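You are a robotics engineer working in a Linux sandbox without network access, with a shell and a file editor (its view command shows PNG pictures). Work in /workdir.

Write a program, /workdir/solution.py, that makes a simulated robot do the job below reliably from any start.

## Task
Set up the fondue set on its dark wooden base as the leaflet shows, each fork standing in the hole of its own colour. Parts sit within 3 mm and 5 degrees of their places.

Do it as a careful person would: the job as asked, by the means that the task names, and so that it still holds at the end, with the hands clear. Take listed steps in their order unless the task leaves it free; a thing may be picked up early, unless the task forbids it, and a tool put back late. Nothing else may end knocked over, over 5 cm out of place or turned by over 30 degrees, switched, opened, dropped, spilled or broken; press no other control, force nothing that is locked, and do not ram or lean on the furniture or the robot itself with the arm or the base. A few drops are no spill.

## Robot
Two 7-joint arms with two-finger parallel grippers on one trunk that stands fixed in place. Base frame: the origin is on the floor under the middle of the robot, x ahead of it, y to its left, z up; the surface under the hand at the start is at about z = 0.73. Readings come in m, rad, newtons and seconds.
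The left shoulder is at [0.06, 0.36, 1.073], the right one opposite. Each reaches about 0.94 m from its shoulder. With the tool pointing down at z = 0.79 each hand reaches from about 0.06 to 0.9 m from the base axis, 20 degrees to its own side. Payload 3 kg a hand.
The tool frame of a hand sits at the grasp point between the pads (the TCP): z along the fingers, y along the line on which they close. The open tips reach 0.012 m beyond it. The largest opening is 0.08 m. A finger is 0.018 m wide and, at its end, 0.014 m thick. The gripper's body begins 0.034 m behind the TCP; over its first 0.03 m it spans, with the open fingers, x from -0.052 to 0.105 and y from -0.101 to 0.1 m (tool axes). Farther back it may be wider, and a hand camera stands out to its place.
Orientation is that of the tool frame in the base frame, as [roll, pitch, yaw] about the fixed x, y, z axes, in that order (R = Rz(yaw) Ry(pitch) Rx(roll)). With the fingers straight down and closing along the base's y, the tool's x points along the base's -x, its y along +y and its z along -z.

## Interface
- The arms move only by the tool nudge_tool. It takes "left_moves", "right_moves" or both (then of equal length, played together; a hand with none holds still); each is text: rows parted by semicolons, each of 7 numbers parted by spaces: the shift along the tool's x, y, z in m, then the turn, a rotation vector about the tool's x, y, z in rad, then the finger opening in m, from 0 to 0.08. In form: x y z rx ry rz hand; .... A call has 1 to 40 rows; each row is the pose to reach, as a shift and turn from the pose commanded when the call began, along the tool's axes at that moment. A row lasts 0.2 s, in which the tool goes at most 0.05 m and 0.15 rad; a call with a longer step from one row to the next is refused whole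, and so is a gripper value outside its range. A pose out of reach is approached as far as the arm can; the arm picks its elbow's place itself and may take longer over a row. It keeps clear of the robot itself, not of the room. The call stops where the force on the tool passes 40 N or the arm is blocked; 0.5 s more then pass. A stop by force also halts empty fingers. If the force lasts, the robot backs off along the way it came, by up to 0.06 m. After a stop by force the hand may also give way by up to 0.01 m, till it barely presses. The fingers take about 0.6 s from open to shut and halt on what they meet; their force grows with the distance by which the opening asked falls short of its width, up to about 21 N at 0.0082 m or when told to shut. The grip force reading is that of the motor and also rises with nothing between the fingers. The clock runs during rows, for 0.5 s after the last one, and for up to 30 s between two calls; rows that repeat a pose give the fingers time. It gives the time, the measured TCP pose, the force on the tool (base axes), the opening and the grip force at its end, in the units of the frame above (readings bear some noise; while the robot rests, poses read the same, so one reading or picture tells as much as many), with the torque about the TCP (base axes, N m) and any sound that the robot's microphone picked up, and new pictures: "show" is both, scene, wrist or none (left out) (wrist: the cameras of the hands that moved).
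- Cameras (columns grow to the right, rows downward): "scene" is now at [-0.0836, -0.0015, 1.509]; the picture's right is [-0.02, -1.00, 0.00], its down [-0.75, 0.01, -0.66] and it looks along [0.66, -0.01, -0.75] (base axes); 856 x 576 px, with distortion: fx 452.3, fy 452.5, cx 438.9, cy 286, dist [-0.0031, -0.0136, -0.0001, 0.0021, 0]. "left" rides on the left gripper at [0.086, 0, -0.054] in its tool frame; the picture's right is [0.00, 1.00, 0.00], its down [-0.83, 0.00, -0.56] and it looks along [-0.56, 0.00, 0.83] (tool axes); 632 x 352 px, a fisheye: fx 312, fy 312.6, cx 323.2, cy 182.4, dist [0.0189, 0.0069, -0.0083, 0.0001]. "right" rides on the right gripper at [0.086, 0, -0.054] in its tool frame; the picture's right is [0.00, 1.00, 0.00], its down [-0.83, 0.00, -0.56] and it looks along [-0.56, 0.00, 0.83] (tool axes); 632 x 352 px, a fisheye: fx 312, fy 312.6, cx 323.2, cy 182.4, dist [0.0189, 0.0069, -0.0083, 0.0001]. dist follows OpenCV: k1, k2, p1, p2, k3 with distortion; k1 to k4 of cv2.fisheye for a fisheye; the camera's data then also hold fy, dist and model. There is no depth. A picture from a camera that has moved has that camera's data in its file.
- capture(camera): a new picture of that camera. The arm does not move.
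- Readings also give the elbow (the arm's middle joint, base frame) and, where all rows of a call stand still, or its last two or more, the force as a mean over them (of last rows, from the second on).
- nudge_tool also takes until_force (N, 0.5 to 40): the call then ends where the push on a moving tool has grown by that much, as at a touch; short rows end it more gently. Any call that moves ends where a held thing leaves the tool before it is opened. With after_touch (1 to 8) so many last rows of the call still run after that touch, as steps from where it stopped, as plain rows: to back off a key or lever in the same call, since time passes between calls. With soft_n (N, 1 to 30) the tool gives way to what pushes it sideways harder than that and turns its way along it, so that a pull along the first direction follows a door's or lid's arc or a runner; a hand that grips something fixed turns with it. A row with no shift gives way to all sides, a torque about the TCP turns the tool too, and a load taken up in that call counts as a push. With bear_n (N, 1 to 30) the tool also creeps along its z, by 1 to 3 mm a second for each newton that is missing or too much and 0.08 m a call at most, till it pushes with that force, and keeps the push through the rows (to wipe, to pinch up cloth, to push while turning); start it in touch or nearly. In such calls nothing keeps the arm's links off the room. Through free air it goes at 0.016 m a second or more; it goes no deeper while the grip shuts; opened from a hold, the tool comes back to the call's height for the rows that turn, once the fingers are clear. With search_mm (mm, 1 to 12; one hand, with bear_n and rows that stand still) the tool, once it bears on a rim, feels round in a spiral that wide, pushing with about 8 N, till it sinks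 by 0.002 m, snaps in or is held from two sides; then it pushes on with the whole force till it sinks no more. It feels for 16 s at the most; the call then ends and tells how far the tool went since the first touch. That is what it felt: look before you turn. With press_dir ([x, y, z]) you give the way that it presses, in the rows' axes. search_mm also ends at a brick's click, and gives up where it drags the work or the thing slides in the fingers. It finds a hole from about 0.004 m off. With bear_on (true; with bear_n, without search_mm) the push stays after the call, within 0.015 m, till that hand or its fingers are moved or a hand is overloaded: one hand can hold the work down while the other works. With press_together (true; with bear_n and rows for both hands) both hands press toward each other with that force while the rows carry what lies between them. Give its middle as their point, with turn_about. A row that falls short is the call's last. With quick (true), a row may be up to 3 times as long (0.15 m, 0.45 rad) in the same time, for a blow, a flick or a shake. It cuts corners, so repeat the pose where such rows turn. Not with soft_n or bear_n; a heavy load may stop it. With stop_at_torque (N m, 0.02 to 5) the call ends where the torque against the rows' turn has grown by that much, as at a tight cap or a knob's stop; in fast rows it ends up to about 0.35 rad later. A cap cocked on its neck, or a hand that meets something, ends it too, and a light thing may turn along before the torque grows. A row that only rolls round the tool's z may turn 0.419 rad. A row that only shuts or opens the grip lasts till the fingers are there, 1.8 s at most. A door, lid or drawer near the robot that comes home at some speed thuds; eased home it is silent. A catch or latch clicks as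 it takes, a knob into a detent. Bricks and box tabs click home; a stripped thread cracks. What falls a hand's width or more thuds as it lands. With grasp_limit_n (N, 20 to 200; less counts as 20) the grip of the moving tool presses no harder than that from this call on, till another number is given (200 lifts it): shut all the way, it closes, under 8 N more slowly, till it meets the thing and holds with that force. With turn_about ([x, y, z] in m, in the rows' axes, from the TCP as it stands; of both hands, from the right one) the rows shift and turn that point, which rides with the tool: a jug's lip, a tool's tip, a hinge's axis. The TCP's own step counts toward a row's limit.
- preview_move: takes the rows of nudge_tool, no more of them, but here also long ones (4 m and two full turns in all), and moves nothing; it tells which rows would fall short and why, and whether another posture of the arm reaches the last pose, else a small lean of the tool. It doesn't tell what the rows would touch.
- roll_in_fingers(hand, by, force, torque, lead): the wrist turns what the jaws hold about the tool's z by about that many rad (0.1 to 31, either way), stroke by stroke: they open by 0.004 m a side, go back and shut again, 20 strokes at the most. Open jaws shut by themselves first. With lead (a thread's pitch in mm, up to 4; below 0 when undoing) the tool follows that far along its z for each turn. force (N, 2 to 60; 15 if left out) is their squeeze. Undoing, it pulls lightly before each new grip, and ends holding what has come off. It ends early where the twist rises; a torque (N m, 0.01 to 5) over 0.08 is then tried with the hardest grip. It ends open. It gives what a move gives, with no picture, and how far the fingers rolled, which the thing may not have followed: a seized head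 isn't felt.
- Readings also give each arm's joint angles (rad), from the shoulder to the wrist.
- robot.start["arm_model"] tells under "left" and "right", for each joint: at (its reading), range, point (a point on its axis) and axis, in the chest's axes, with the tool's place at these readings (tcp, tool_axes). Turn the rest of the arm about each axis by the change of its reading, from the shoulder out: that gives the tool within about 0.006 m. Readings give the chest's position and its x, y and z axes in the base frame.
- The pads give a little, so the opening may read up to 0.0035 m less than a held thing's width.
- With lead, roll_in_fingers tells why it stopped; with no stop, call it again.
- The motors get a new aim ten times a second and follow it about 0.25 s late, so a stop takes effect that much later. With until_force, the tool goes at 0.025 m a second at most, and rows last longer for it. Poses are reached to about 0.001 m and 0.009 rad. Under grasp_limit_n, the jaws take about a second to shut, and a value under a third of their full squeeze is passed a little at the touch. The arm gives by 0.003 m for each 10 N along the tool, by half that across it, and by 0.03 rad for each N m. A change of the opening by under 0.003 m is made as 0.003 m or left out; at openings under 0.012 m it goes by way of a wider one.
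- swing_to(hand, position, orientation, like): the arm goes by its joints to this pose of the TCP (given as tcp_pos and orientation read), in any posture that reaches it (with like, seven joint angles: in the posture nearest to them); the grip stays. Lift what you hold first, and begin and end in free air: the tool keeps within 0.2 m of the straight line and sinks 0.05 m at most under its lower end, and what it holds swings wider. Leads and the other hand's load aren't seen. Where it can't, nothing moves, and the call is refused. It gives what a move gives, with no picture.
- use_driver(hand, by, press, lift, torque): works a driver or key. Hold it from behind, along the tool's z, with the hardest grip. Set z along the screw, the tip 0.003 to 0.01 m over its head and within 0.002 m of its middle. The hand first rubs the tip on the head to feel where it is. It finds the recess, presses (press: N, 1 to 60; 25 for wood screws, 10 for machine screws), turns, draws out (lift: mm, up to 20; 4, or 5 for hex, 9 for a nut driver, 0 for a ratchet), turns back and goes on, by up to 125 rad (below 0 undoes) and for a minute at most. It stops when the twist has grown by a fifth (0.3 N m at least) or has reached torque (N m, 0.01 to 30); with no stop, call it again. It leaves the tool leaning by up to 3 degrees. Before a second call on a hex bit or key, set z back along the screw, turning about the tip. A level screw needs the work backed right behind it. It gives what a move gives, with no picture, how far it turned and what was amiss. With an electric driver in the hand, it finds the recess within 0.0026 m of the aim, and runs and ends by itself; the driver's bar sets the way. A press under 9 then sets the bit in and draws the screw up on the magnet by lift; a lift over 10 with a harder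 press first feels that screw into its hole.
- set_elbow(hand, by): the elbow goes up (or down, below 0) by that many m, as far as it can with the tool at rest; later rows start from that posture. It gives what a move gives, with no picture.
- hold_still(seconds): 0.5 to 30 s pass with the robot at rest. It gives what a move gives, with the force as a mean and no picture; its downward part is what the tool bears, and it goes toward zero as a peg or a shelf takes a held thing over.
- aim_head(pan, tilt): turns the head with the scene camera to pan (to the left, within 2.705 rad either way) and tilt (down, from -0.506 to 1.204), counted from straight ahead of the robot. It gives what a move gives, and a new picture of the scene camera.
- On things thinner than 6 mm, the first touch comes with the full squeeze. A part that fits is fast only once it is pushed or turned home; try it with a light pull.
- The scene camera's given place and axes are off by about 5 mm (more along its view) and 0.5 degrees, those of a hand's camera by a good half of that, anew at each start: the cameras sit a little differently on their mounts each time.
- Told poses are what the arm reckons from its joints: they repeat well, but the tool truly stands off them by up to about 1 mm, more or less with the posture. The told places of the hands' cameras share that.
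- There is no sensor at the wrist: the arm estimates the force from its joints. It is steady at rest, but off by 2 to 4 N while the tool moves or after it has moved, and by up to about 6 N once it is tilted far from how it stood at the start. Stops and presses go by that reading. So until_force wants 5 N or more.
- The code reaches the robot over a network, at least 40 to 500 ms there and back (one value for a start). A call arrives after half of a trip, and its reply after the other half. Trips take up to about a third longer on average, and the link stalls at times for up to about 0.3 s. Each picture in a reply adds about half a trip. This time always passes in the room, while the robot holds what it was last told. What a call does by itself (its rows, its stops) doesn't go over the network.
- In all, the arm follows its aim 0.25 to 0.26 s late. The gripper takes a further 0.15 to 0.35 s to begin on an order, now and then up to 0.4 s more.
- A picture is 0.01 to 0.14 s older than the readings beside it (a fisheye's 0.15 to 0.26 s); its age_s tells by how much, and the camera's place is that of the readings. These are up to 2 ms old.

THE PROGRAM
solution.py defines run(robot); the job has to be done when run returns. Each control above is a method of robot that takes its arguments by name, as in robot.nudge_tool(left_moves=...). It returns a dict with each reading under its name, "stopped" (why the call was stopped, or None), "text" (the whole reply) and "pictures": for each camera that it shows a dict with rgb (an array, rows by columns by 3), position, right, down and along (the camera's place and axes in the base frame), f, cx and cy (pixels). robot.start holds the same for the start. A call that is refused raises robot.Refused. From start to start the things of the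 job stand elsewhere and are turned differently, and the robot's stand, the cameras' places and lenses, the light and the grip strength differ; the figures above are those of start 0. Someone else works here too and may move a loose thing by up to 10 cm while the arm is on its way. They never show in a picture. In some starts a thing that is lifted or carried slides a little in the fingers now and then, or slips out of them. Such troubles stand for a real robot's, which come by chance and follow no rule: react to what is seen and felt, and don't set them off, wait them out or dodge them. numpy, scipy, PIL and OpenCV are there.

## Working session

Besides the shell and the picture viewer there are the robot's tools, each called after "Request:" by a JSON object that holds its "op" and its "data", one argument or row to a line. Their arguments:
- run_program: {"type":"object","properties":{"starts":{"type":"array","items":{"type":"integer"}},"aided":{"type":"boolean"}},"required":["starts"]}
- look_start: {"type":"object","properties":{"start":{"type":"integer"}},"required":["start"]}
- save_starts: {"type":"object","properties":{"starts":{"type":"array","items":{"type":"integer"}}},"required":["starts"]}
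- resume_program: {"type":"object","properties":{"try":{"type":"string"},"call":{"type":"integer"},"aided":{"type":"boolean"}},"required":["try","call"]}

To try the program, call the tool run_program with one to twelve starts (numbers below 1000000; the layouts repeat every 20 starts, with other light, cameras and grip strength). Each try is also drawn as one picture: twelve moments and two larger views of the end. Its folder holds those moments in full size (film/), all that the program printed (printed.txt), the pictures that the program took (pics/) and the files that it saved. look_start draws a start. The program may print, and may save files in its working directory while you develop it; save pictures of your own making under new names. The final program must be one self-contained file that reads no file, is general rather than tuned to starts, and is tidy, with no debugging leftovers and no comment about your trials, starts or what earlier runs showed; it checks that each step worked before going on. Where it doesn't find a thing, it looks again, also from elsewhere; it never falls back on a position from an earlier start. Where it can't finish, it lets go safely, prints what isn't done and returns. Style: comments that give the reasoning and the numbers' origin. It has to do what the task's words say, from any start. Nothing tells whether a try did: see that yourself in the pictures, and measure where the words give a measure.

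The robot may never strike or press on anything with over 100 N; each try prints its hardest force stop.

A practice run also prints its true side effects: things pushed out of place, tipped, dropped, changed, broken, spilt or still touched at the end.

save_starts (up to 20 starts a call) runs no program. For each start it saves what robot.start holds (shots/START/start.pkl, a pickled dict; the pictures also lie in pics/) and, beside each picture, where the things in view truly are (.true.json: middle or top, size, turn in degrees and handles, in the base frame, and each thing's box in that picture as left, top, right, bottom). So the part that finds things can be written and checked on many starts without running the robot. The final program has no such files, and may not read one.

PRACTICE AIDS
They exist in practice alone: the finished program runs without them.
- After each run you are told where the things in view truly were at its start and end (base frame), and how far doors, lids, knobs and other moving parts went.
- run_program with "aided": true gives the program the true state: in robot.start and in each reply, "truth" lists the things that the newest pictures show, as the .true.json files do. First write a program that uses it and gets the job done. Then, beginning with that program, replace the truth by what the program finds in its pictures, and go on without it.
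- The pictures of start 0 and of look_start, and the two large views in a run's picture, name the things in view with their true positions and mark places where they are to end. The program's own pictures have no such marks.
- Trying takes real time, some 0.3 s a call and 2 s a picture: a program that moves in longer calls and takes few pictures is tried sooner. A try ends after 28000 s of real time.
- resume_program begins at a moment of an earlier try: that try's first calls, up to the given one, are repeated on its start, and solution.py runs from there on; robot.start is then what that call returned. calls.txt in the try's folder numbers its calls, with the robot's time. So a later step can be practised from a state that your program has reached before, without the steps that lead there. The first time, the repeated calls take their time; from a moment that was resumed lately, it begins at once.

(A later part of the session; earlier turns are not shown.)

```bash
cd /workdir; cat src/50_moves.py; cat dev/harness.py
```

```text
# ---------------------------------------------------------------------------------------------
# Choosing grips, viewpoints and routes
# ---------------------------------------------------------------------------------------------

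TURNS = np.radians(np.arange(0, 360, 7.5))
STAND_OFF = 0.07                # from here, over its grip, the camera sees the whole of a part
MOST_LEAN = np.radians(65)      # beyond this, what is said of the posture no longer holds
MEETING_PLACE = np.array([0.52, 0.0, 1.06])     # in easy reach of both arms, and over everything


def stack(poses):
    return np.array([pose.p for pose in poses]), np.array([pose.R for pose in poses])


class Grips:
    """All grips on a part at one pose, by style and by turn about its axis: whether they are
    possible for an arm (score over 0), and how good they are (merit). With `at_hand`, only those
    count that are right under the hand as it stands."""

    def __init__(self, arm, heights, part, pose, askew=False, side_grips=None, at_hand=False):
        self.arm, self.part, self.pose, self.sideways = arm, part, pose, bool(side_grips)
        # The top of a rod that is in no socket may be 4 mm further from where it is seen.
        self.opening = part.opening + 0.008 * (askew and part.fallen and not self.sideways)
        turns = [Pose(R=rot(turn * Z)) for turn in TURNS]
        self.local = [[turn @ grip for turn in turns] for grip in side_grips or part.grips()]
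        p, R = (np.array(a) for a in zip(*map(stack, self.local)))
        self.allowed = part.can_grip(p, R, askew) | self.sideways
        p, R = self.tools = pose(p), pose.R @ R
        posture = Posture(arm, p + STAND_OFF * Z, R)
        lean = np.arccos(np.clip(-R[..., 2, 2], -1, 1))
        turn = np.arccos(np.clip((np.sum(R * arm.pose.R, (-1, -2)) - 1) / 2, -1, 1))
        # The hand comes straight down till its tips are 4 mm beyond the top, then along the axis.
        self.along = 0 if self.sideways else part.height - part.grip_height + 0.016
        way = np.minimum(np.linalg.norm((p + self.along * pose.axis - arm.pose.p)[..., :2], axis=-1), 0.1)
        self.score = np.minimum(posture.ease, (MOST_LEAN - lean) / 0.15)
        if at_hand:
            self.score[(way > 0.02) | (turn > 0.2)] = -1
        # A side grip feels for the surface under it, so it needs less room there.
        ok = self.score > 0
        self.score[ok] = np.minimum(self.score[ok], arm.score(
            heights, p[ok] + 0.002 * self.sideways * Z, R[ok], self.opening, np.mean(part.widths)))
        # Best are an upright part and hand, little moving, and fingers clear of clutter.
        tips = carried(fingers(self.opening).points(0.007), p, R)
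        amid_clutter = np.mean(tips[..., 2] < heights.clutter.within(0.005)[heights.cells(tips)], -1)
        self.merit = (0.15 * self.score - 0.35 * pose.tilt - 0.25 * lean - 0.03 * np.abs(posture.roll)
                      - 0.02 * turn - 0.3 * way - np.sqrt(amid_clutter))

    def level(self):
        """Leaves the grips whose fingers, on their way down, pass on either side of a rod."""
        self.score[np.abs(self.tools[1][..., 2, 1]) > 0.27 * np.sin(self.pose.tilt)] = -1
        return self

    def avoid(self, points):
        """Marks down the grips that bring the hand near these points of the other hand. The two
        fingers' tips do come to 11 mm of each other."""
        tree, ok = KDTree(points), self.score > 0
        for skin, ample in ((fingers(self.opening).points(0.007), 0.01), (HAND_SKIN, 0.025)):
            gaps = tree.query(carried(skin, *self.tools)[ok], distance_upper_bound=ample)[0].min(-1)
            self.score[ok] = np.minimum(self.score[ok], 2 * gaps / ample - 1)
        return self


class Transfer:
    """The best way for one arm to take a part from one pose to another with a single grip."""

    def __init__(self, source, target):
        part = self.part = source.part
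        self.arm, self.opening, self.sideways = source.arm, source.opening, source.sideways
        self.to_hand_over = False
        turn = TURNS[None, :] - TURNS[:, None]
        fits = np.abs(wrap(turn, part.period)) < 1e-3 if part.period and not self.sideways else True
        score = np.minimum(source.score[:, :, None], target.score[:, None, :])
        score = np.where(source.allowed[:, :, None] & fits, score, -1)
        merit = np.where(score > 0, score + source.merit[:, :, None] + target.merit[:, None, :], -9)
        best = style, i, j = np.unravel_index(np.argmax(merit), merit.shape)
        self.score, self.merit = score[best], merit[best]
        self.source, self.target = source.pose, spun(target.pose, turn[i, j])
        self.tool = self.source @ source.local[style][i]
        clear = self.tool.shifted(source.along * self.source.axis)
        self.way_in = [clear.shifted((STAND_OFF - source.along) * Z), clear, self.tool]


def best_transfer(pairs):
    return max(itertools.starmap(Transfer, pairs), key=lambda transfer: transfer.merit)


def plan_transfer(sources, arms, heights, target, stages):
    """A transfer by one of these sets of grips straight to the target or, where no grip suits
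    both ends well, to that one of the `stages` from which the best second one leads there."""
    def grips(pose):
        return {arm: Grips(arm, heights, sources[0].part, pose) for arm in arms}

    def best(sources, targets):
        return best_transfer((source, targets[source.arm]) for source in sources)

    targets = grips(target)
    plan = best(sources, targets)
    # A second handling has its own risk, so it must gain a third of the ample room.
    worth = plan.score + 0.33
    for stage in stages:
        if worth > 0.6:
            break
        first = best(sources, grips(stage))
        if first.score > worth:
            second = best(grips(first.target).values(), targets)
            if second.score > worth:
                plan, worth = first, min(first.score, second.score)
    return plan


def plan_sideways(heights, rod, poses, targets, to_hand_over, at_hand):
    """A transfer that takes a rod from the side, as it is at one of these poses, to one of the
    targets, which are listed for each arm."""
    grips = partial(Grips, heights=heights, part=rod, side_grips=rod.side_grips(to_hand_over))
    plan = best_transfer(pair for arm in targets for pair in itertools.product(
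        [grips(arm, pose=pose, at_hand=at_hand).level() for pose in poses],
        [grips(arm, pose=pose) for pose in targets[arm]]))
    plan.to_hand_over = to_hand_over
    return plan


def held_up(arm, rod):
    """Poses in which a rod is held out to the other hand, so tilted that neither has to lean far."""
    turns = [rot(-arm.mirror * np.radians(degrees) * X) for degrees in (45, 60, 75)]
    return [Pose(MEETING_PLACE - R @ rod.middle, R) for R in turns]


def plan_viewpoint(arms, heights, target, distance, slant, facing):
    """The arm and tool pose whose camera has a free view of a point from this distance, or from
    a little further if need be, and as nearly as may be at this slant from the vertical and
    along `facing`, either way."""
    R = np.array([tool_turn(yaw, np.radians(lean)) for yaw in TURNS[::2] for lean in range(-30, 31, 15)])
    along = R @ CAMERA_MOUNT.axis
    options = []
    for arm, further in itertools.product(arms, (0, 0.05, 0.1)):
        p = target - (distance + further) * along - R @ CAMERA_MOUNT.p
        sight = target - np.linspace(0.06, distance, 40)[:, None] * along[:, None]
        scores = [arm.score(layer, p, R, FULL_OPENING) for layer in (heights, heights.clutter)]
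        score = np.minimum.reduce([*scores, heights.gap(sight, 0.01) / 0.01])
        merit = (score - 0.05 * np.abs(Posture(arm, p, R).roll) - 5 * further
                 - 0.3 * np.linalg.norm(p - arm.pose.p, axis=1)
                 - 0.4 * np.abs(np.arccos(-along[:, 2]) - slant) + 0.7 * np.minimum(np.abs(along @ facing), 0.6))
        options += [(merit[i], arm, Pose(p[i], R[i])) for i in np.flatnonzero(score > 0.3)]
    if not options:
        raise Trouble("no hand camera can get a view there")
    return max(options, key=lambda option: option[0])[1:]


def turning(arm, start, goal):
    """The tool's orientation as a function of the share of the way, and the whole angle. The
    lean and the turn about the vertical are blended apart, and the turn goes the way round
    that keeps the last joint within its range."""
    leans, yaws, rolls = [], [], []
    for pose in (start, goal):
        lean, away = swing(-Z, pose.axis), pose.p - arm.shoulder
        leans.append(rotvec(lean))
        yaws.append(Pose(R=lean.T @ pose.R @ DOWN).yaw)
        rolls.append(np.arctan2(away[1], away[0]) - arm.mirror * Posture(arm, pose.p, pose.R).roll)
    lean, turn = leans[1] - leans[0], rolls[1] - rolls[0]
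    turn += wrap(yaws[1] - yaws[0] - turn)
    return (lambda t: rot(leans[0] + t * lean) @ rot((yaws[0] + t * turn) * Z) @ DOWN,
            abs(turn) + np.linalg.norm(lean))


def cheapest_way(places, tolls):
    """The rows and columns of the cheapest way over a grid of places, from the middle of its first
    row to the middle of its last. A step costs its length times the toll where it is taken."""
    index = np.arange(tolls.size).reshape(tolls.shape)
    steps = [(index[:-1], index[1:]), (index[:, :-1], index[:, 1:]),
             (index[:-1, :-1], index[1:, 1:]), (index[:-1, 1:], index[1:, :-1])]
    a, b = (np.concatenate([ends.ravel() for ends in side]) for side in zip(*steps))
    lengths = np.linalg.norm(places.reshape(-1, 3)[a] - places.reshape(-1, 3)[b], axis=1) + 1e-6
    graph = csr_matrix((lengths * (tolls.flat[a] + tolls.flat[b]), (a, b)), (tolls.size,) * 2)
    way, last = ([row[len(row) // 2]] for row in (index[0], index[-1]))
    _, (onward,) = dijkstra(graph, False, last, return_predecessors=True)
    while way[-1:] != last:
        way.append(onward[way[-1]])
    return np.transpose(np.unravel_index(way, tolls.shape))


def plan_route(arm, heights, goal, load=None):
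    """Rows that take the tool up, across and down to `goal`, no higher than the things on the
    way demand, and round them where that is shorter. `load` is a held part's skin, in the tool
    frame; it is kept over open ground, where it would do least harm if it fell."""
    start, span = arm.pose, goal.p - arm.pose.p
    orientation, angle = turning(arm, start, goal)
    skin = np.concatenate([HAND_SKIN, fingers(arm.width).points(0.01)] + [load] * (load is not None))

    def clear_poses(shares, offsets):
        """Poses at these shares of the straight way and offsets from it, raised as needed."""
        p = start.p + shares[..., None] * span + offsets[..., None] * unit(np.cross(Z, span))
        R = np.reshape([orientation(share) for share in shares.flat], (*shares.shape, 3, 3))
        R = np.broadcast_to(R, (*p.shape, 3))
        body, wrist = carried(skin, p, R), Posture(arm, p, R).skin()
        p[..., 2] += np.max([np.maximum(below - layer.gap(points, sideways), 0)
                             for layer, points, (sideways, below) in (
                                 (heights, body, AMPLE_UNDER_WAY), (heights, wrist, AMPLE_WRIST),
                                 (heights.clutter, body, AMPLE_UNDER_WAY))], 0)
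        return p, R

    shares = np.linspace(0, 1, int(max(np.linalg.norm(span) / 0.02, angle / 0.15)) + 2)
    offsets = grid((0.24, 0.02)).ravel()
    p, R = clear_poses(shares[:, None], offsets)
    # A climb counts twice, as does a step with the load off the board. One at the end of the
    # arm's reach, or with the load beside something as high as the pot, counts five times.
    ease = Posture(arm, p, R).ease
    tolls = 1 + 4 * (1 - ease) ** 2 + 100 * (ease < -0.2)
    if load is not None:
        under = heights.cells(p + R @ load.mean(0))
        tolls += heights.heights[under] < heights.level + BOARD_THICKNESS / 2
        tolls += sum(8 * (layer.within(margin)[under] - heights.level)
                     for layer in (heights, heights.clutter) for margin in (0.03, 0.05, 0.08))
    rows, columns = cheapest_way(p * (1, 1, 2), tolls).T
    # The grid's steps are cut in three and their corners rounded off.
    thirds = np.arange(-2, 3 * len(rows)) / 3
    p, R = clear_poses(*(uniform_filter1d(np.interp(thirds, np.arange(len(rows)), values), 5)
                         for values in (shares[rows], offsets[columns])))
    # Each point is as high as its neighbours need, and the way rises and falls just once.
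    z = maximum_filter1d(p[:, 2], 5)
    p[:, 2] = np.minimum(np.maximum.accumulate(z), np.maximum.accumulate(z[::-1])[::-1])
    if Posture(arm, p, R).ease.min() < -0.3:
        raise Trouble(f"the {arm.side} arm has no way there within its reach")
    # Rows of 25 mm are an easy pace, at which corners are cut by a few mm only.
    return straight([start, *map(Pose, p, R), goal], 0.025)


# ======================= DEV HARNESS (not part of the final program) =======================
import pickle, time, traceback, json, os
np.set_printoptions(suppress=True, linewidth=220)
_NAMES={'burner cup':Cup,'burner crown':Crown,'stand leg':Leg,'pot ring':Ring,'cheese pot':Pot,'splash collar':Collar,'fondue fork':Fork}
def _mm(v,n=1): return np.round(np.asarray(v,float)*1e3,n)
def _elbow(r,side):
    a=[a for a in _J.arms if a.side==side][0]; R=Rotation.from_euler('xyz',r[side+'_orientation']).as_matrix(); d=np.array(r[side+'_elbow'])-Posture(a,np.array(r[side+'_tcp_pos']),R).elbow
    return 'e%d/%d'%(np.linalg.norm(d)*1e3,d[2]*1e3)
class _Proxy:
    def __init__(s,robot): s.r=robot; s.start=robot.start; s.Refused=robot.Refused; s.n=0; s.log=[]; s.truth=robot.start.get('truth'); s.save(('start',{},robot.start))
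    def save(s,c):
        r=dict(c[2]); r['pictures']={k:dict(p,rgb=cv2.imencode('.png',np.asarray(p['rgb']))[1].tobytes()) for k,p in (r.get('pictures') or {}).items()}
        with open('calls_%02d.pkl'%(s.n//60),'ab') as f: pickle.dump((c[0],c[1],r),f)
    def __getattr__(s,name):
        def call(**k):
            if s.n>=OPTS.get('cap',520): raise RuntimeError('CAP')
            s.n+=1; r=getattr(s.r,name)(**k); s.save((name,k,r))
            if r.get('truth'): s.truth=r['truth']
            s.last=r
            side='left' if 'left_moves' in k else 'right' if 'right_moves' in k else None
            if side:
                o={a:b for a,b in k.items() if 'moves' not in a and a!='press_dir'}
                extra=r['text'] if (r['stopped'] and 'as much as was asked' not in r['stopped']) or 'search_mm' in k or 'out of reach' in r['text'] or 'hear' in r['text'] or 'sound' in r['text'] else ''
                print('   #%d t%.0f %s rows %d %s -> p %s F %s w %.1f %s %s'%(s.n,r['clock'],side[0].upper(),k[side+'_moves'].count(';')+1,o,_mm(r[side+'_tcp_pos']),np.round(r[side+'_contact_force'],1),r[side+'_gripper_width']*1e3,('TOUCH ' if r['stopped'] else '')+_elbow(r,side),extra[:420].replace('\n',' | ')),flush=True)
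            else: print('   #%d %s %s'%(s.n,name,k),flush=True)
            return r
        return call
_P=None;_J=None;_V=[]
def _kind_of(outline): return getattr(outline,'__self__',None)
_search=search
_Q=[None];_MUTE=[False]
def _log(fit,v,k,guess,tag=''):
    name=k.name if k else 'base'; g=guess.at(np.zeros(6)); t=''
    if k and _P.truth:
        c=fit.pose(k.middle); T=[u for u in _P.truth if _NAMES.get(u['name']) is type(k)]
        if T: u=min(T,key=lambda u:np.linalg.norm(c-u['centre'])); t='| vs truth %s tilt %.1f yaw %.1f'%(_mm(c-u['centre']),u['tilt'],u['yaw'])
    if k and k.period: a,b=k.marks_found(v,fit.pose); tag+=' marks %.2f/%d'%(a/max(b,1),b)
    if k and not k.shows(v,fit): tag+=' NOSHOW'
    print('      fit[%d] %s sup %.2f view %.2f p %s d %s tilt %.1f yaw %.1f%s %s'%(len(_V),name,fit.support,fit.in_view,_mm(fit.pose.p),_mm(fit.pose.p-g.p),np.degrees(fit.pose.tilt),np.degrees(fit.pose.yaw),tag,t),flush=True)
    _V.append(0); pickle.dump(dict(call=_P.n,name=name,tint=getattr(k,'tint',None),askew=getattr(k,'askew',False),held=k is not None and k.pose is None,gR=k.gripped.R if k and k.gripped else None,support=fit.support,pose=(fit.pose.p,fit.pose.R),guess=(g.p,g.R),sigma=guess.sigma,frame=(guess.frame.p,guess.frame.R),cam=(v.pose.p,v.pose.R),screens=[(p.p,p.R,so.tubes,so.boxes) for p,so in v.screens]),_FF); _FF.flush()
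def search(views,outline,guess):
    fit=_search(views,outline,guess); v=views[0]; k=_kind_of(outline)
    if v.fisheye and (k or outline is base_marks):
        if _Q[0] is not None: _Q[0].append((fit,v,k,guess))
        else: _log(fit,v,k,guess)
    return fit
_fr=fit_round
def fit_round(view,part,pose,*a):
    old,_Q[0]=_Q[0],[]
    try: fit=_fr(view,part,pose,*a)
    finally: _Q[0]=old
    if view.fisheye and old is None: _log(fit,view,part,Guess(pose,np.ones(6)))
    return fit
_sh=Job.see_held
def _see(s,arm,view,part,**k):
    _Q[0]=q=[]; old=part.in_hand
    try: _sh(s,arm,view,part,**k)
    finally: _Q[0]=None
    pose=arm.pose@part.in_hand; b=max(q,key=lambda f:f[0].merit)[0]
    _log(rate(view,part.outline,pose),view,part,Guess(arm.pose@old,np.ones(6)),' %s tcp %s best %.2f %s'%('kept' if part.in_hand is old else 'held',_mm(part.in_hand.inv().p),b.support,_mm(b.pose.p-pose.p)))
Job.see_held=_see
_plan=Job.plan
def _show(pl,tag): print('   %s %s %s score %.2f merit %.2f lean %.0f%s grip %s target %s'%(tag,pl.part.name,pl.arm.side,pl.score,pl.merit,np.degrees(np.arccos(-pl.tool.axis[2])),' HANDOVER' if pl.to_hand_over else ' LAY' if pl.sideways else '',_mm((pl.source.inv()@pl.tool).p,0),_mm((_J.table.base.inv()@pl.target).p,0)))
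def _pl(s,*a,**k): pl=_plan(s,*a,**k); _show(pl,'plan'); return pl
Job.plan=_pl
_grasp=Job.grasp
def _gr(s,pl): _show(pl,'GRASP'); _grasp(s,pl)
Job.grasp=_gr
_find=Table.find
def _fi(s,view,part,*a):
    _Q[0]=[]; t=time.process_time(); _MUTE[0]=True
    try: ok=_find(s,view,part,*a)
    finally: _Q[0]=None; _MUTE[0]=False
    print('   find %s %s %.0fs'%(part.name,ok,time.process_time()-t))
    if ok:
        v=view.behind(s.screens(part)); g=Guess(s.base@part.pose,np.full(6,1e-5)); _log(refine([v],part.outline,g,reaches=(1.5,)),v,part,g,' FOUND')
    return ok
Table.find=_fi
_loc=Table.locate
def _lo(s,rod,a,b):
    _Q[0]=[]
    try: ok=_loc(s,rod,a,b)
    finally: _Q[0]=None
    v=b.behind(s.screens(rod)); p=s.base@rod.pose; n=[unit(np.cross(p.axis,p(rod.barrel_middle)-w.pose.p)) for w in (a,b)]
    _log(rate(v,rod.outline,p),v,rod,Guess(p,np.ones(6)),' LOCATE %s first %.2f dihedral %.0f'%(ok,rate(a.behind(s.screens(rod)),rod.outline,p).support,np.degrees(np.arccos(abs(n[0]@n[1])))))
    return ok
Table.locate=_lo
_wo=Table.way_out
def _w0(s,*a): r=_wo(s,*a); print('   way_out',_mm(r)); return r
Table.way_out=_w0
_ff=fit_rod
def fit_rod(view,part,pose,sg):
    old,_Q[0]=_Q[0],[]
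    try: fit=_ff(view,part,pose,sg)
    finally: _Q[0]=old
    if old is None: _log(fit,view,part,Guess(pose,np.ones(6)),' loose')
    return fit
# ---- practice drops: OPTS['drop'] maps a part's name to the shares of its carries at which the fingers open
_COUNT={}
_follow=Arm.follow
_insert=Job.insert
_DROP=[None]
def _ins(s,arm,part,target):
    q=OPTS.get('drop',{}).get(part.name,[]); n=_COUNT.get(part.name,0)
    if not part.fallen and not getattr(part,'tried_drop',0):
        part.tried_drop=1
        _COUNT[part.name]=n+1
        if n<len(q) and q[n] is not None: _DROP[0]=q[n]
    _insert(s,arm,part,target)
def _fo(arm,route):
    if _DROP[0] is None or arm.opening: return _follow(arm,route)
    share,_DROP[0]=_DROP[0],None; k=max(int(share*len(route)),1); arm.run(route[:k]); w=arm.width
    arm.opening=min(w+.014,.08); arm.run(straight([arm.pose,route[min(k+1,len(route)-1)]],.012)+[route[min(k+1,len(route)-1)]]*2); arm.set_opening(0.0)
    print('PRACTICE DROP'); raise Trouble('practice drop')
Job.insert=_ins; Arm.follow=_fo
_lay=Job.lay_out_steps
def _l(s):
    _lay(s)
    if OPTS.get('only'): s.steps=[p for i,p in enumerate(s.steps) if i in OPTS['only']]
Job.lay_out_steps=_l
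def _pz(p): return None if p is None else (p.p,p.R)
def _zp(p): return None if p is None else Pose(*p)
_carry=Job.carry
def _ca(s,part):
    T=s.table; ix=T.parts.index
    pickle.dump(dict(base=_pz(T.base),leaflet=_pz(T.leaflet),clutter=T.clutter,head=_pz(s.head_error),arms=[(_pz(a.mount_error),a.opening) for a in s.arms],steps=[ix(p) for p in s.steps],
        parts=[dict(kind=type(p).__name__,pose=_pz(p.pose),seat=_pz(p.seat),tint=getattr(p,'tint',None),allowed=p.allowed,lost=p.lost,fallen=p.fallen,askew=p.askew,rests=[ix(q) for q in p.rests_on]) for p in T.parts]),open('state_%03d.pkl'%_P.n,'wb'))
    _carry(s,part)
Job.carry=_ca
def _restore(s,path):
    d=pickle.load(open(path,'rb')); T=s.table=Table(_zp(d['base']),Pose()); T.leaflet=_zp(d['leaflet']); T.clutter=d['clutter']; s.head_error=_zp(d['head'])
    for a,(m,o) in zip(s.arms,d['arms']): a.mount_error=_zp(m); a.opening=o
    T.parts=[globals()[q['kind']](_zp(q['pose'])) for q in d['parts']]
    for p,q in zip(T.parts,d['parts']): p.seat=_zp(q['seat']); p.tint=q['tint']; p.allowed=q['allowed']; p.lost=q['lost']; p.fallen=q['fallen']; p.askew=q.get('askew',False); p.rests_on=[T.parts[i] for i in q['rests']]
    s.steps=[T.parts[i] for i in d['steps']]
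if OPTS.get('state'):
    def _w(s):
        _restore(s,OPTS['state'])
        for p in s.steps[:OPTS.get('upto',14)]:
            try: s.assemble([p])
            except Trouble as t:
                print('GAVE UP',t)
                if not OPTS.get('goon'): return
    Job.work=_w
elif OPTS.get('goon'):
    _asm=Job.assemble
    def _a(s,steps):
        if steps is not s.steps: return _asm(s,steps)
        for p in steps:
            try: _asm(s,[p])
            except Trouble as t: print('GAVE UP',t)
    Job.assemble=_a
elif OPTS.get('only'):
    def _w(s):
        s.survey(); s.lay_out_steps(); s.assemble(s.steps)
    Job.work=_w
def _trace(name):
    f=getattr(Job,name)
    def g(s,*a,**k):
        print('%s %s'%(name.upper(),' '.join(x.name for x in a if isinstance(x,Part))),flush=True); r=f(s,*a,**k)
        if name in('carry',):
            p=[x for x in a if isinstance(x,Part)][0]
            if p.pose is not None and p.seat is not None: o=p.seat.inv()@p.pose; print('   => %s off %s tilt %.1f yaw %.1f misfit %s'%(p.name,_mm(o(p.middle)-p.middle),np.degrees(o.tilt),np.degrees(o.yaw),round(p.misfit,2)))
        return r
    setattr(Job,name,g)
for _n in('survey','seek','assign_forks','hand_over','insert','carry','review','stand','confirm','check_board'):
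    if hasattr(Job,_n): _trace(_n)
_init=Job.__init__
def _i(s,r):
    global _J; _J=s; _init(s,r)
Job.__init__=_i
_cal=Arm.calibrate
def _c(s): _cal(s); print('   calib',s.side,'%.2f'%s.mount_support,_mm(s.mount_error.p),np.round(rotvec(s.mount_error.R),4))
Arm.calibrate=_c
_T=[]
def _ti(s,*a): Exception.__init__(s,*a); _T.append('#%d %s'%(_P.n,'SLIP' if 'left the tool' in str(a[0])[:90] else str(a[0])[:48]))
Trouble.__init__=_ti
_run=run
def run(robot):
    global _P,_FF
    import sys; out=sys.stdout; sys.stdout=open('log.txt','w')
    _P=_Proxy(robot); _FF=open('fits.pkl','wb'); t=time.time(); tb=''
    try: _run(_P)
    except Exception: tb=traceback.format_exc(); print(tb)
    print('END calls %d real %.0f s cpu %.0f s'%(_P.n,time.time()-t,time.process_time()))
    sys.stdout.close(); sys.stdout=out
    print(tb[-700:],'TROUBLES',', '.join(_T),'misfits',' '.join('%s%.1f'%(p.name[:2],p.misfit) for p in _J.steps),[l for l in open('log.txt') if l.startswith('Not done')])
```

```bash
cd /workdir; cat src/30_kit.py
```

```text
# ---------------------------------------------------------------------------------------------
# The kit. Sizes were measured in close views and by touch. Each part's frame has its origin in
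# the middle of its underside and z along its axis; the base's x runs along its length.
# ---------------------------------------------------------------------------------------------

DECK, BLOCK_TOP, BOARD_THICKNESS = 0.020, 0.045, 0.009
FORK_HOLES = np.array([[x, y, BLOCK_TOP] for x in (-0.127, 0.127) for y in (0.05, 0.0, -0.05)])
LEG_HOLES = np.array([0.059 * heading(a) + DECK * Z for a in np.radians([90, 210, 330])])
PAINT_RADIUS, FORK_HOLE_RADIUS, LEG_HOLE_RADIUS, RECESS_RADIUS = 0.013, 0.006, 0.0041, 0.029
# Against the wood, brass has less blue for its green, the red enamel less green for its red, and
# paper more blue for its red.
GOLD_INSIDE, RED_INSIDE, PALE_INSIDE = unit([[0, -0.6, 1], [-0.5, 1, 0.3], [0.4, 0, -1]])
FINE = 0.002                    # spacing of the points that fill the height map

# The base lies in a nest of battens on the parts board, which also bears the racks and rails.
BOARD = ((-0.42, -0.093, -BOARD_THICKNESS), (0.42, 0.217, 0.0))
BLOCKS = (((-0.145, -0.075, 0), (-0.109, 0.075, BLOCK_TOP)),
          ((0.109, -0.075, 0), (0.145, 0.075, BLOCK_TOP)))
FORK_RACK = ((0.167, 0.139, 0), (0.413, 0.165, 0.030))
LEG_RACK = ((-0.158, 0.149, 0), (-0.032, 0.175, 0.011))
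FIXTURES = Solid(boxes=[
    BOARD, *BLOCKS, FORK_RACK, LEG_RACK, ((-0.145, -0.075, 0), (0.145, 0.075, DECK)),
    ((-0.155, -0.085, 0), (0.155, 0.085, 0.006)),
    ((-0.369, -0.088, 0), (-0.361, 0.052, 0.008)), ((-0.299, -0.088, 0), (-0.291, 0.052, 0.008))])
FIXTURE_SURFACE = FIXTURES.points(FINE)
FORK_SLOTS = np.array([[0.185 + 0.042 * i, 0.152, 0.0] for i in range(6)])
LEG_SLOTS = np.array([[-0.05 - 0.045 * i, 0.162, 0.003] for i in range(3)])

BASE_MARKS = Edges.join(
    [circle(PAINT_RADIUS, BLOCK_TOP, BRIGHT_INSIDE, 24, hole) for hole in FORK_HOLES]
    + [circle(FORK_HOLE_RADIUS, BLOCK_TOP, DARK_INSIDE, 16, hole) for hole in FORK_HOLES]
    + [circle(LEG_HOLE_RADIUS, DECK, DARK_INSIDE, 16, hole) for hole in LEG_HOLES])


def base_marks(eye):
    """The paint rings and holes, which give the base's pose finely from close by."""
    return BASE_MARKS


def base_outline(eye):
    """What shows of the base and its board from afar; it tells their two ends apart."""
    return Edges.join([BASE_MARKS, box_outline(*BOARD, eye, ANY, 0.02)]
                      + [box_outline(*block, eye, DARK_INSIDE, 0.01) for block in BLOCKS])


# The leaflet is a sheet that leans back on two ribs and a foot plate; y points to its reader.
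LEAFLET_HALF, LEAFLET_DEPTH, LEAFLET_HEIGHT, LEAFLET_RIDGE = 0.21, 0.0965, 0.265, -0.0575
LEAFLET = Solid(boxes=[
    ((-LEAFLET_HALF, np.interp(z, (0, LEAFLET_HEIGHT), (-LEAFLET_DEPTH, LEAFLET_RIDGE - 0.004)), z),
     (LEAFLET_HALF, np.interp(z, (0, LEAFLET_HEIGHT), (LEAFLET_DEPTH, LEAFLET_RIDGE)),
      z + LEAFLET_HEIGHT / 20)) for z in np.arange(20) * LEAFLET_HEIGHT / 20])
LEAFLET_SURFACE = LEAFLET.points(FINE)


def leaflet_outline(eye):
    """The sheet's top and sides, and its foot (from the front) or the plate's (from behind)."""
    top, front, back = (np.array([0, y, z]) for y, z in (
        (LEAFLET_RIDGE, LEAFLET_HEIGHT), (LEAFLET_DEPTH, 0), (-LEAFLET_DEPTH, 0.002)))
    side, from_behind = LEAFLET_HALF * X, eye[1] < 0
    foot = back if from_behind else front
    pieces = [line(top - side, top + side, Z, PALE_INSIDE, 40),
              line(foot - side, foot + side, -Z, PALE_INSIDE, 40)]
    for end in (side, -side):
        pieces.append(line(top + end, front + end, end, PALE_INSIDE, 20))
        pieces.append(line(back + end, front + end, end, PALE_INSIDE, 12 * from_behind))
    return Edges.join(pieces)


GREY = (0.6, 1.5)               # blue over red of a colourless thing in any light; wood has 0.5
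AIMED_MISFIT = 0.67             # a third of the job's tolerance is kept in hand for errors of sight
UPSET = 0.12                    # three times the tilt that a socket allows a rod


class Part(Solid):
    """One part of the set: its shape, its look and how it is held. Its seat and its likeliest
    pose are in the base's frame; it has no pose while it is held or before it is first found."""

    shape = ()                  # tubes, and boxes if any
    circles = ()                # (radius, height) of those that show from afar; a rod has none
    patch = ()                  # (radius, height) of circles on which its colour is read
    blueness = (0.0, np.inf)    # the range of its blue as a share of its red
    stands_at = 0.0             # how far over the board it is laid out
    period = 0.0                # the turn after which it looks and fits the same; 0 if round
    grip_radius = 0.0           # where the TCP stands: 0 on the axis, else astride a wall
    grip_height = 0.0
    widths = ()                 # the least and the most that the fingers read when they hold it
    opening = FULL_OPENING
    leans = (-45, 45)           # the hand's least and greatest lean on it, in degrees
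    over_flange = False         # whether the finger tips stand just above a part of it
    sink = 0.0                  # how far it goes into what holds it
    sockets = ()                # for a rod, the places where it can stand
    top_shows = True            # whether a picture tells how high it is between the pads

    def __init__(self, pose=None):
        super().__init__(*self.shape)
        self.name = type(self).__name__.lower()
        self.surface, self.skin = self.points(FINE), self.points(0.008)
        self.height, self.radius = self.surface[:, 2].max(), self.tubes[:, 1].max()
        self.middle = self.height / 2 * Z
        self.patch_points = np.concatenate([ring_points(r, z, 24) for r, z in self.patch])
        self.pose, self.lost = pose, pose is None
        self.fallen = False                     # whether it is a rod that is in no socket
        self.located = False                    # whether such a rod has been seen from two sides
        self.missed_at = []                     # where it was last upright, before a search for it
        self.askew = False                      # whether a mishap may have turned it unseen
        self.gripped = self.in_hand = None      # its pose in the tool frame: at first, and now
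        self.seat, self.rests_on = None, []
        self.displaced = []                     # the forks moved out of its way, with their places
        self.tries, self.allowed = 0, AIMED_MISFIT

    # Its look

    def edges(self, eye):
        """The edges of its body, for a camera at `eye`."""
        raise NotImplementedError

    def marks(self, eye):
        """Further edges, which tell how a round body is turned."""
        return []

    def unhidden(self, pieces, eye):
        edges = Edges.join(pieces)
        return edges.only(~self.hides(edges.points, eye))

    def outline(self, eye):
        return self.unhidden(self.edges(eye) + self.marks(eye), eye)

    def marks_found(self, view, pose):
        """How many points of its marks lie on edges of the picture, and how many are in sight."""
        edges, normals, _ = edges_in_sight(view, lambda eye: self.unhidden(self.marks(eye), eye), pose)
        pixels = view.project(pose(edges.points))
        found, weight = match_edges(view, pixels, normals, edges.contrast, 2)
        return np.sum(weight * (np.abs(np.sum((found - pixels) * normals, 1)) < 1.6)), len(weight)

    def colour_in(self, view, pose):
        colours = view.colours(pose(self.patch_points))
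        return np.median(colours, 0) + 1 if len(colours) else None

    def shows(self, view, fit):
        """Whether a fit is one of this part, by its edges and by its colour."""
        colour = self.colour_in(view, fit.pose)
        return fit.support > 0.45 and fit.in_view > 0.25 and (
            colour is None or self.blueness[0] < colour[2] / colour[0] < self.blueness[1])

    @property
    def lies(self):
        return self.fallen and self.pose.tilt > UPSET

    @property
    def haunts(self):
        """Where it may be, for all that is known, while it has not been seen well."""
        if self.lost:
            return [self.pose, *self.missed_at]
        return self.missed_at if self.lies and not self.located else []

    # Its grips

    def grips(self):
        """Tool poses in the part's frame; turned about the part's axis they give all others."""
        grips = []
        for lean in np.radians(np.arange(self.leans[0], self.leans[1] + 1, 7.5)):
            # A leaning finger's corner reaches lower than its tip.
            rise = (0.009 * abs(np.sin(lean)) + 0.012 * (np.cos(lean) - 1)) * self.over_flange
            grips += [Pose((0, y, self.grip_height + rise), tool_turn(0, lean))
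                      for y in {self.grip_radius, -self.grip_radius}]
        return grips

    def can_grip(self, p, R, askew):
        return np.ones(p.shape[:-1], bool)

    def readings(self, pose):
        """The poses that look the same as this one, yet call for other grips."""
        return [pose]

    def feel_turn(self, width):
        """How far it is turned from what was thought, by the width at which it is held."""
        return 0.0

    # Its seat

    @property
    def aim(self):
        """The seat, moved most of the way to where the parts under it were seen to stand."""
        offsets = [below.pose.p - below.seat.p for below in self.rests_on]
        return self.seat.shifted(0.7 * np.mean(offsets, 0) * (1, 1, 0)) if offsets else self.seat

    @property
    def misfit(self):
        """How far from its seat it was last seen, as a share of the job's 3 mm and 5 degrees."""
        if self.lost or self.pose is None or self.seat is None:
            return np.inf
        off = self.seat.inv() @ self.pose
        turn = wrap(off.yaw, self.period) if self.period else 0
        return max(np.linalg.norm(off(self.middle) - self.middle) / 0.003,
                   np.hypot(off.tilt, turn) / np.radians(5))


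class Cup(Part):
    shape = ([(0.025, 0.028, 0.0, 0.036), (0.0, 0.025, 0.0, 0.003)],)
    circles = ((0.025, 0.036), (0.028, 0.036))
    patch, blueness = ((0.008, 0.0355), (0.016, 0.0355)), GREY
    grip_height, widths, opening, sink = 0.027, (0.052, 0.059), 0.076, 0.0105

    def edges(self, eye):
        # The polished wall mirrors the wood around it; only the bright lip stands out.
        return [circle(0.025, 0.0356, DARK_INSIDE, 64), circle(0.028, 0.0349, BRIGHT_INSIDE, 64)]


class Crown(Part):
    shape = ([(0.0, 0.024, 0.0, 0.006), (0.0, 0.029, 0.006, 0.010), (0.0105, 0.0145, 0.010, 0.024)],)
    circles = ((0.029, 0.009), (0.0105, 0.024))
    patch, blueness = ((0.017, 0.010), (0.026, 0.010)), (0.0, 0.72)
    period = np.pi / 6
    grip_height, widths, opening, sink = 0.0245, (0.025, 0.032), 0.052, 0.006
    leans, over_flange = (-30, 30), True
    DOTS = Edges.join([circle(0.0025, 0.010, DARK_INSIDE, 8, 0.022 * heading(a))
                       for a in np.radians(np.arange(0, 360, 30))])

    def edges(self, eye):
        return [rim(0.0288, 0.009, 1, 1, eye, GOLD_INSIDE), rim(0.0288, 0.0067, 1, -1, eye, GOLD_INSIDE),
                circle(0.01075, 0.0235, DARK_INSIDE, 32)]

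    def marks(self, eye):
        return [self.DOTS]


class Ring(Part):
    shape = ([(0.047, 0.071, 0.0, 0.009)],)
    circles = ((0.071, 0.006), (0.047, 0.006))
    patch, blueness = ((0.052, 0.009), (0.066, 0.009)), GREY
    stands_at = 0.008
    period = 2 * np.pi / 3
    grip_radius, grip_height, widths, opening, sink = 0.059, 0.009, (0.021, 0.028), 0.044, 0.0095
    leans = (-22.5, 22.5)
    HOLES = Edges.join([circle(0.0045, 0.009, ANY, 20, hole) for hole in LEG_HOLES])

    def edges(self, eye):
        return [rim(r, z, wall, face, eye, DARK_INSIDE, count=72)
                for r, wall in ((0.071, 1), (0.047, -1))
                for z, face in ((0.0086, 1), (0.0005, -1))]

    def marks(self, eye):
        return [self.HOLES]

    def can_grip(self, p, R, askew):
        """Between the holes, so that the pins come up clear of the fingers."""
        return np.linalg.norm(p[..., None, :2] - LEG_HOLES[:, :2], axis=-1).min(-1) > 0.02


class Pot(Part):
    shape = ([(0.0712, 0.0745, 0.024, 0.079), (0.0, 0.069, 0.013, 0.024), (0.0, 0.046, 0.0, 0.013)],
             [((-0.019, 0.070, 0.058), (0.019, 0.091, 0.0652)),
              ((-0.019, -0.091, 0.058), (0.019, -0.070, 0.0652))])
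    circles = ((0.071, 0.079), (0.0745, 0.079))
    patch, blueness = ((0.04, 0.079), (0.06, 0.079)), GREY
    period = np.pi
    grip_radius, grip_height, widths, opening, sink = 0.073, 0.066, (0.0008, 0.0075), 0.030, 0.0065
    leans = (-22.5, 22.5)

    def edges(self, eye):
        return [circle(0.071, 0.0778, -RED_INSIDE, 120), fillet(0.0744, 0.0795, 1, 0.0024, eye, count=120),
                flanks(0.0744, 0.025, 0.070, eye, count=16),
                fillet(0.0744, 0.009, -1, 0.015, eye, count=120)]

    def marks(self, eye):
        # The boxes above are the handles' cores; their skins lie 1 mm further out, rounded.
        handles = Edges.join([box_outline(low - 0.001, high + 0.001, eye, ANY, 0.0015, 0.0042)
                              for low, high in self.boxes])
        return [handles.only(np.abs(handles.points[:, 1]) > 0.078)]

    def can_grip(self, p, R, askew):
        """Beside a handle, and with the camera on that side, so that it sees the handle."""
        beside = np.abs(p[..., 0])
        return (beside > 0.034) & (beside < 0.064) & (R[..., 0, 0] * p[..., 0] < 0)


class Collar(Part):
    shape = ([(0.040, 0.070, 0.0, 0.005), (0.040, 0.076, 0.005, 0.008), (0.040, 0.043, 0.008, 0.024)],)
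    circles = ((0.076, 0.007), (0.040, 0.024))
    patch, blueness = ((0.055, 0.008), (0.069, 0.008)), GREY
    grip_radius, grip_height, widths, opening, sink = 0.0415, 0.0225, (0.0008, 0.0075), 0.026, 0.0065
    leans, over_flange = (-22.5, 22.5), True

    def edges(self, eye):
        return [rim(0.076, 0.008, 1, 1, eye, count=96), rim(0.076, 0.006, 1, -1, eye, count=96),
                rim(0.043, 0.0235, 1, 1, eye, crease=ANY), circle(0.0399, 0.0235)]


class Rod(Part):
    """A part that stands only in a socket. One that has fallen is taken from the side, and the
    other hand then takes it from there as if it stood."""

    barrel = ()                 # radius, bottom and top of its thick stretch
    holds = ()                  # the heights at which it is held out to the other hand

    @property
    def barrel_middle(self):
        return np.mean(self.barrel[1:]) * Z

    def likeness(self, colours):
        """A measure that is higher on its barrel than on what is around."""
        raise NotImplementedError

    def socket_at(self, pose):
        """The pose, nearest to this one, in which it stands in a socket; None if it is in none."""
        return next((upright(socket, pose.yaw) for socket in self.sockets
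                     if pose.tilt < UPSET and np.linalg.norm(socket - pose.p) < 0.01), None)

    def side_grips(self, to_hand_over):
        """Tool poses across it, which stop the finger tips 1.5 mm short of what it lies on. For
        the other hand to take it, the camera and the hand's lean must keep away from its top."""
        holds = self.holds if to_hand_over else np.arange(0.008, self.height - 0.005, 0.02)
        grips, body = [], KDTree(self.surface)
        for z, side, degrees in itertools.product(holds, (1, -1), range(45, 136, 15)):
            if not to_hand_over or degrees >= 75 and z + 0.11 < self.grip_height or (
                    degrees >= 90 and side == 1):
                lean = np.radians(degrees)
                short = 0.012 * np.sin(lean) + 0.009 * abs(np.cos(lean)) - self.barrel[0] + 0.0015
                grips.append(Pose((-side * short, 0, z), tool_turn(0, side * lean)))
        return [grip for grip in grips if body.query(grip(HAND_SKIN))[0].min() > 0.008]


class Leg(Rod):
    shape = ([(0.0, 0.00375, 0.0, 0.087), (0.0, 0.0073, 0.008, 0.079)],)
    barrel = (0.0073, 0.008, 0.079)
    patch, blueness = ((0.0073, 0.03), (0.0073, 0.055)), GREY
    grip_height, widths, opening, sink = 0.060, (0.011, 0.018), 0.030, 0.008
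    sockets = (*LEG_SLOTS, *(LEG_HOLES - sink * Z))
    holds = (0.018, 0.028)

    def edges(self, eye):
        return [flanks(0.0073, 0.010, 0.077, eye, DARK_INSIDE, 24),
                rim(0.0073, 0.008, 1, -1, eye, DARK_INSIDE, count=32),
                rim(0.0073, 0.079, 1, 1, eye, DARK_INSIDE, ANY, count=32)]

    def likeness(self, colours):
        return -np.log(colours.mean(-1) + 10) - 2 * np.linalg.norm(tint_of(colours), axis=-1)

    def readings(self, pose):
        return [pose, pose @ Pose(self.height * Z, rot(np.pi * X))][:1 + (pose.tilt > UPSET)]


class Fork(Rod):
    shape = ([(0.0, 0.0052, 0.0, 0.088), (0.0, 0.002, 0.088, 0.165)],
             [((-0.004, -0.0004, 0.165), (0.004, 0.0004, 0.194))])
    barrel = (0.0052, 0.0, 0.088)
    patch = ((0.001, 0.045), (0.001, 0.06), (0.001, 0.075))
    period = np.pi
    grip_height, widths, opening, sink = 0.175, (0.0008, 0.012), 0.018, 0.035
    leans = (-30, 22.5)         # beyond these its lower end is behind the pads, or out of the picture
    sockets = (*FORK_SLOTS, *(FORK_HOLES - sink * Z))
    holds = (0.01, 0.025, 0.04, 0.055, 0.075, 0.11)
    STEM = Solid(shape[0])
    # The head is a Y of wire. Its two branches show well; the tines are mostly between the pads.
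    BRANCHES = [Pose(0.165 * Z, rot(slant * Y)) for slant in (0.29, -0.29)]
    HEAD = (0.0081, 0.0027)     # what the fingers read across both tines, and on their flat
    tint = None                 # of its handle, once that has been seen

    def edges(self, eye):
        # It is seen against the holes and their paint, whose rims must not pass for its own.
        contrast = ANY if self.tint is None else -unit(self.tint)
        return [flanks(0.0052, 0.003, 0.085, eye, contrast, 16),
                rim(0.0051, 0.0, 1, -1, eye, contrast, count=32),
                rim(0.0052, 0.0882, 1, 1, eye, contrast, count=32)]

    @property
    def top_shows(self):
        """The branches serve where its turn is known and the pads don't lie flat on them."""
        return not self.askew and (self.pose is not None or abs(self.gripped.R[1, 1]) < 0.5)

    def marks(self, eye):
        """Its steel: the shaft and the branches."""
        if not self.top_shows:
            return [flanks(0.002, 0.1, 0.16, eye, count=16)]
        return [flanks(0.002, 0.1, 0.16, eye, count=10)] + [
            flanks(0.0012, 0.005, 0.0095, pose.inv()(eye), count=8).placed(pose) for pose in self.BRANCHES]

    def unhidden(self, pieces, eye):
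        edges = Edges.join(pieces)
        return edges.only(~self.STEM.hides(edges.points, eye))

    def likeness(self, colours):
        tints, hue = tint_of(colours), unit(self.tint)
        return np.maximum(tints @ hue - np.linalg.norm(np.cross(tints, hue), axis=-1), 0)

    def shows(self, view, fit):
        """Its thin edges are matched by chance more often, so its colour must be in sight, unless
        it is held or fits well where it is expected. The glossy handle mirrors the wood, which moves
        its hue by up to 35 degrees and takes up to a third of its tint; steel has under half."""
        if self.pose is None or fit.support > 0.72 and (fit.pose.tilt < UPSET or not self.lost):
            return super().shows(view, fit)
        colour = self.colour_in(view, fit.pose)
        if fit.support < 0.55 or fit.in_view < 0.25 or colour is None:
            return False
        return self.tint is None or tint_of(colour) @ unit(self.tint) > max(
            np.cos(np.radians(42)) * np.linalg.norm(tint_of(colour)), 0.5 * np.linalg.norm(self.tint))

    def can_grip(self, p, R, askew):
        """Across both tines, which keeps it from turning; if it may be askew, by their flat, as
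        the pads then turn it square, and with little lean, which gives the best view of it."""
        return (np.abs(R[..., int(askew), 1]) > 0.999) & (R[..., 2, 2] < -0.95 * askew)

    def readings(self, pose):
        return [spun(pose, turn) for turn in np.arange(6 if self.fallen else 1) * np.pi / 6]

    def feel_turn(self, width):
        """Friction can hold the head skewed between the pads. Which way is not felt, so the two
        are tried in turn; from the width across the tines on, it is nearer to that than to flat."""
        across, flat = self.HEAD
        self.askew &= width > flat + 0.0013
        if not self.askew:
            return 0.0
        if width > across - 0.0003:
            return np.pi / 2
        return (-1) ** self.tries * (np.arcsin(width / np.hypot(across, flat)) - np.arctan2(flat, across))
```

```bash
cd /workdir; cat dev/ed.py; sed -n 1,40p src/10_core.py; grep -n "class Arm" -A175 src/20_space.py | sed -n 1,200p
```

```text
def sub(path,a,b,count=1):
    s=open(path).read(); assert a in s,(path,a[:60]); open(path,'w').write(s.replace(a,b,count))
def cut(path,a,b,new):
    s=open(path).read(); i=s.index(a); j=s.index(b,i) if b else len(s); open(path,'w').write(s[:i]+new+s[j:])
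C,S,K,T,M,J=['/workdir/src/%s.py'%n for n in ('10_core','20_space','30_kit','40_table','50_moves','60_job')]
import copy
import itertools
from contextlib import suppress
from functools import partial

import cv2
import numpy as np
from scipy.ndimage import maximum_filter1d, uniform_filter1d
from scipy.optimize import linear_sum_assignment
from scipy.sparse import csr_matrix
from scipy.sparse.csgraph import dijkstra
from scipy.spatial import KDTree
from scipy.spatial.transform import Rotation

X, Y, Z = np.eye(3)


# ---------------------------------------------------------------------------------------------
# Poses
# ---------------------------------------------------------------------------------------------

def unit(v):
    v = np.asarray(v, float)
    return v / (np.linalg.norm(v, axis=-1, keepdims=True) + 1e-12)


def rot(vector):
    """Rotation matrix of a rotation vector."""
    return cv2.Rodrigues(np.asarray(vector, float))[0]


def rotvec(matrix):
    return Rotation.from_matrix(matrix).as_rotvec()


def wrap(angle, period=2 * np.pi):
    return (angle + period / 2) % period - period / 2


def heading(angle):
179:class Arm:
180-    """One arm with its hand camera. Every move is reckoned from the measured pose, so that the
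181-    small steady gap between that and the commanded one drops out."""
182-
183-    def __init__(self, robot, side):
184-        self.robot, self.side = robot, side
185-        self.mirror = -1 if side == "left" else 1
186-        start = robot.start
187-        model = start["arm_model"][side]
188-        self.shoulder = np.add(start["chest position"], model["point"][0])
189-        self.roll_range = model["range"][6]
190-        self.take_readings(start)
191-        self.opening = FULL_OPENING
192-        self.mount_error, self.mount_support = Pose(), 0.0
193-
194-    def take_readings(self, reply):
195-        self.reply = reply
196-        angles = reply[self.side + "_orientation"]
197-        self.pose = Pose(reply[self.side + "_tcp_pos"],
198-                         Rotation.from_euler("xyz", angles).as_matrix())
199-        self.width = reply[self.side + "_gripper_width"]
200-
201-    def run(self, poses, show=False, **options):
202-        """Plays these poses as rows. Tells whether a touch that was asked for ended them."""
203-        origin = self.pose
204-        while poses:
205-            steps = [origin.inv() @ pose for pose in poses[:40]]
206-            turns = [rotvec(step.R) for step in steps]
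207-            # A rotation vector flips at half a turn, so a call ends well before that.
208-            count = next((i for i, t in enumerate(turns) if np.linalg.norm(t) > 2.6), len(turns))
209-            rows = [" ".join(f"{v:.6f}" for v in (*step.p, *turn, self.opening))
210-                    for step, turn in zip(steps[:count], turns)]
211-            if show and count == len(poses):
212-                options["show"] = "wrist"
213-            try:
214-                reply = self.robot.nudge_tool(**{self.side + "_moves": ";".join(rows)}, **options)
215-            except self.robot.Refused as refusal:
216-                raise Trouble(f"a move was refused: {refusal}") from refusal
217-            self.take_readings(reply)
218-            stopped = reply["stopped"] or ""
219-            if "as much as was asked" in stopped or "it sank" in stopped:
220-                return True
221-            if stopped or "out of reach" in reply["text"]:
222-                raise Trouble(stopped or f"the {self.side} arm fell short")
223-            origin, poses = poses[count - 1], poses[count:]
224-        return False
225-
226-    def glide(self, goal, stride=0.015, show=False, **options):
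227-        """A straight move at `stride` m a row. The arm follows 0.25 s late and a picture is as
228-        much older again, so two rows that stand still come before one."""
229-        return self.run(straight([self.pose, goal], stride) + [goal] * (2 * show), show, **options)
230-
231-    def follow(self, route):
232-        """Plays a route and gives the view from its end."""
233-        self.run(route + route[-1:] * 2, show=True)
234-        return self.view()
235-
236-    def set_opening(self, opening):
237-        if opening != self.opening:
238-            self.opening = opening
239-            self.run([self.pose] * 3)
240-
241-    def raise_elbow(self):
242-        """The elbow can sink over many moves. From 2 cm on, that takes the wrist further from its
243-        reckoned place than the clearance allows for."""
244-        lack = Posture(self, self.pose.p, self.pose.R).elbow[2] - self.reply[self.side + "_elbow"][2]
245-        if lack > 0.02:
246-            with suppress(self.robot.Refused):
247-                self.take_readings(self.robot.set_elbow(hand=self.side, by=float(lack)))
248-
249-    @property
250-    def twisted(self):
251-        """Passing over the shoulder can leave its two rolls half a turn from where they belong,
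252-        and so against their limits."""
253-        return abs(self.reply[self.side + "_joint angles"][2]) > np.pi / 2
254-
255-    def straighten(self, like):
256-        """Takes up the posture nearest to these joint angles, if the elbow has strayed."""
257-        reckoned = Posture(self, self.pose.p, self.pose.R).elbow
258-        if self.twisted or np.linalg.norm(reckoned - self.reply[self.side + "_elbow"]) > 0.05:
259-            with suppress(self.robot.Refused):
260-                self.take_readings(self.robot.swing_to(
261-                    hand=self.side, position=list(self.reply[self.side + "_tcp_pos"]),
262-                    orientation=list(self.reply[self.side + "_orientation"]), like=like))
263-
264-    def is_near(self, goal):
265-        off = self.pose.inv() @ goal
266-        return np.linalg.norm(off.p) < 0.02 and np.linalg.norm(rotvec(off.R)) < 0.2
267-
268-    def holds(self, part):
269-        return self.opening == 0 and part.widths[0] < self.width < part.widths[1]
270-
271-    def view(self):
272-        """The hand camera's picture, from the last reply if it came with one."""
273-        picture = self.reply.get("pictures", {}).get(self.side)
274-        if picture is None:
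275-            picture = self.robot.capture(camera=self.side)["pictures"][self.side]
276-        view = View(picture)
277-        self.pose = view.pose @ CAMERA_MOUNT.inv()
278-        view.pose, view.arm = view.pose @ self.mount_error, self
279-        view.screens = [(self.pose, fingers(self.width)), (self.pose, Solid(boxes=[PALM]))]
280-        return view
281-
282-    def calibrate(self):
283-        """Finds how the camera sits on its mount from where it sees the wide open fingers, whose
284-        place is known. The try in which most of their outline agreed is kept."""
285-        view, pads = self.view(), pad_outline(self.width)
286-        view.pose, view.screens = CAMERA_MOUNT, []
287-        # The mount is off by some 3 mm and 0.25 degrees, and more along the line of sight.
288-        guess = Guess(Pose(), [0.003, 0.003, 0.004, 0.004, 0.004, 0.004], CAMERA_MOUNT)
289-        fit = search([view], lambda eye: pads, guess)
290-        if fit.support > self.mount_support:
291-            self.mount_error = CAMERA_MOUNT.inv() @ fit.pose.inv() @ CAMERA_MOUNT
292-            self.mount_support = fit.support
293-
294-    def score(self, heights, p, R, *openings):
295-        """How well the arm can stand at many tool poses: the least of its ease and of the
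296-        clearances of fingers (at these openings), hand and wrist, each 1 where ample."""
297-        score = Posture(self, p, R).ease
298-        for skin, ample in (*((fingers(opening).points(0.007), AMPLE_FINGERS) for opening in openings),
299-                            (HAND_SKIN, AMPLE_HAND), (None, AMPLE_WRIST)):
300-            ok = score > 0
301-            points = Posture(self, p[ok], R[ok]).skin() if skin is None else carried(skin, p[ok], R[ok])
302-            score[ok] = np.minimum(score[ok], heights.room(points, ample))
303-        return score
```

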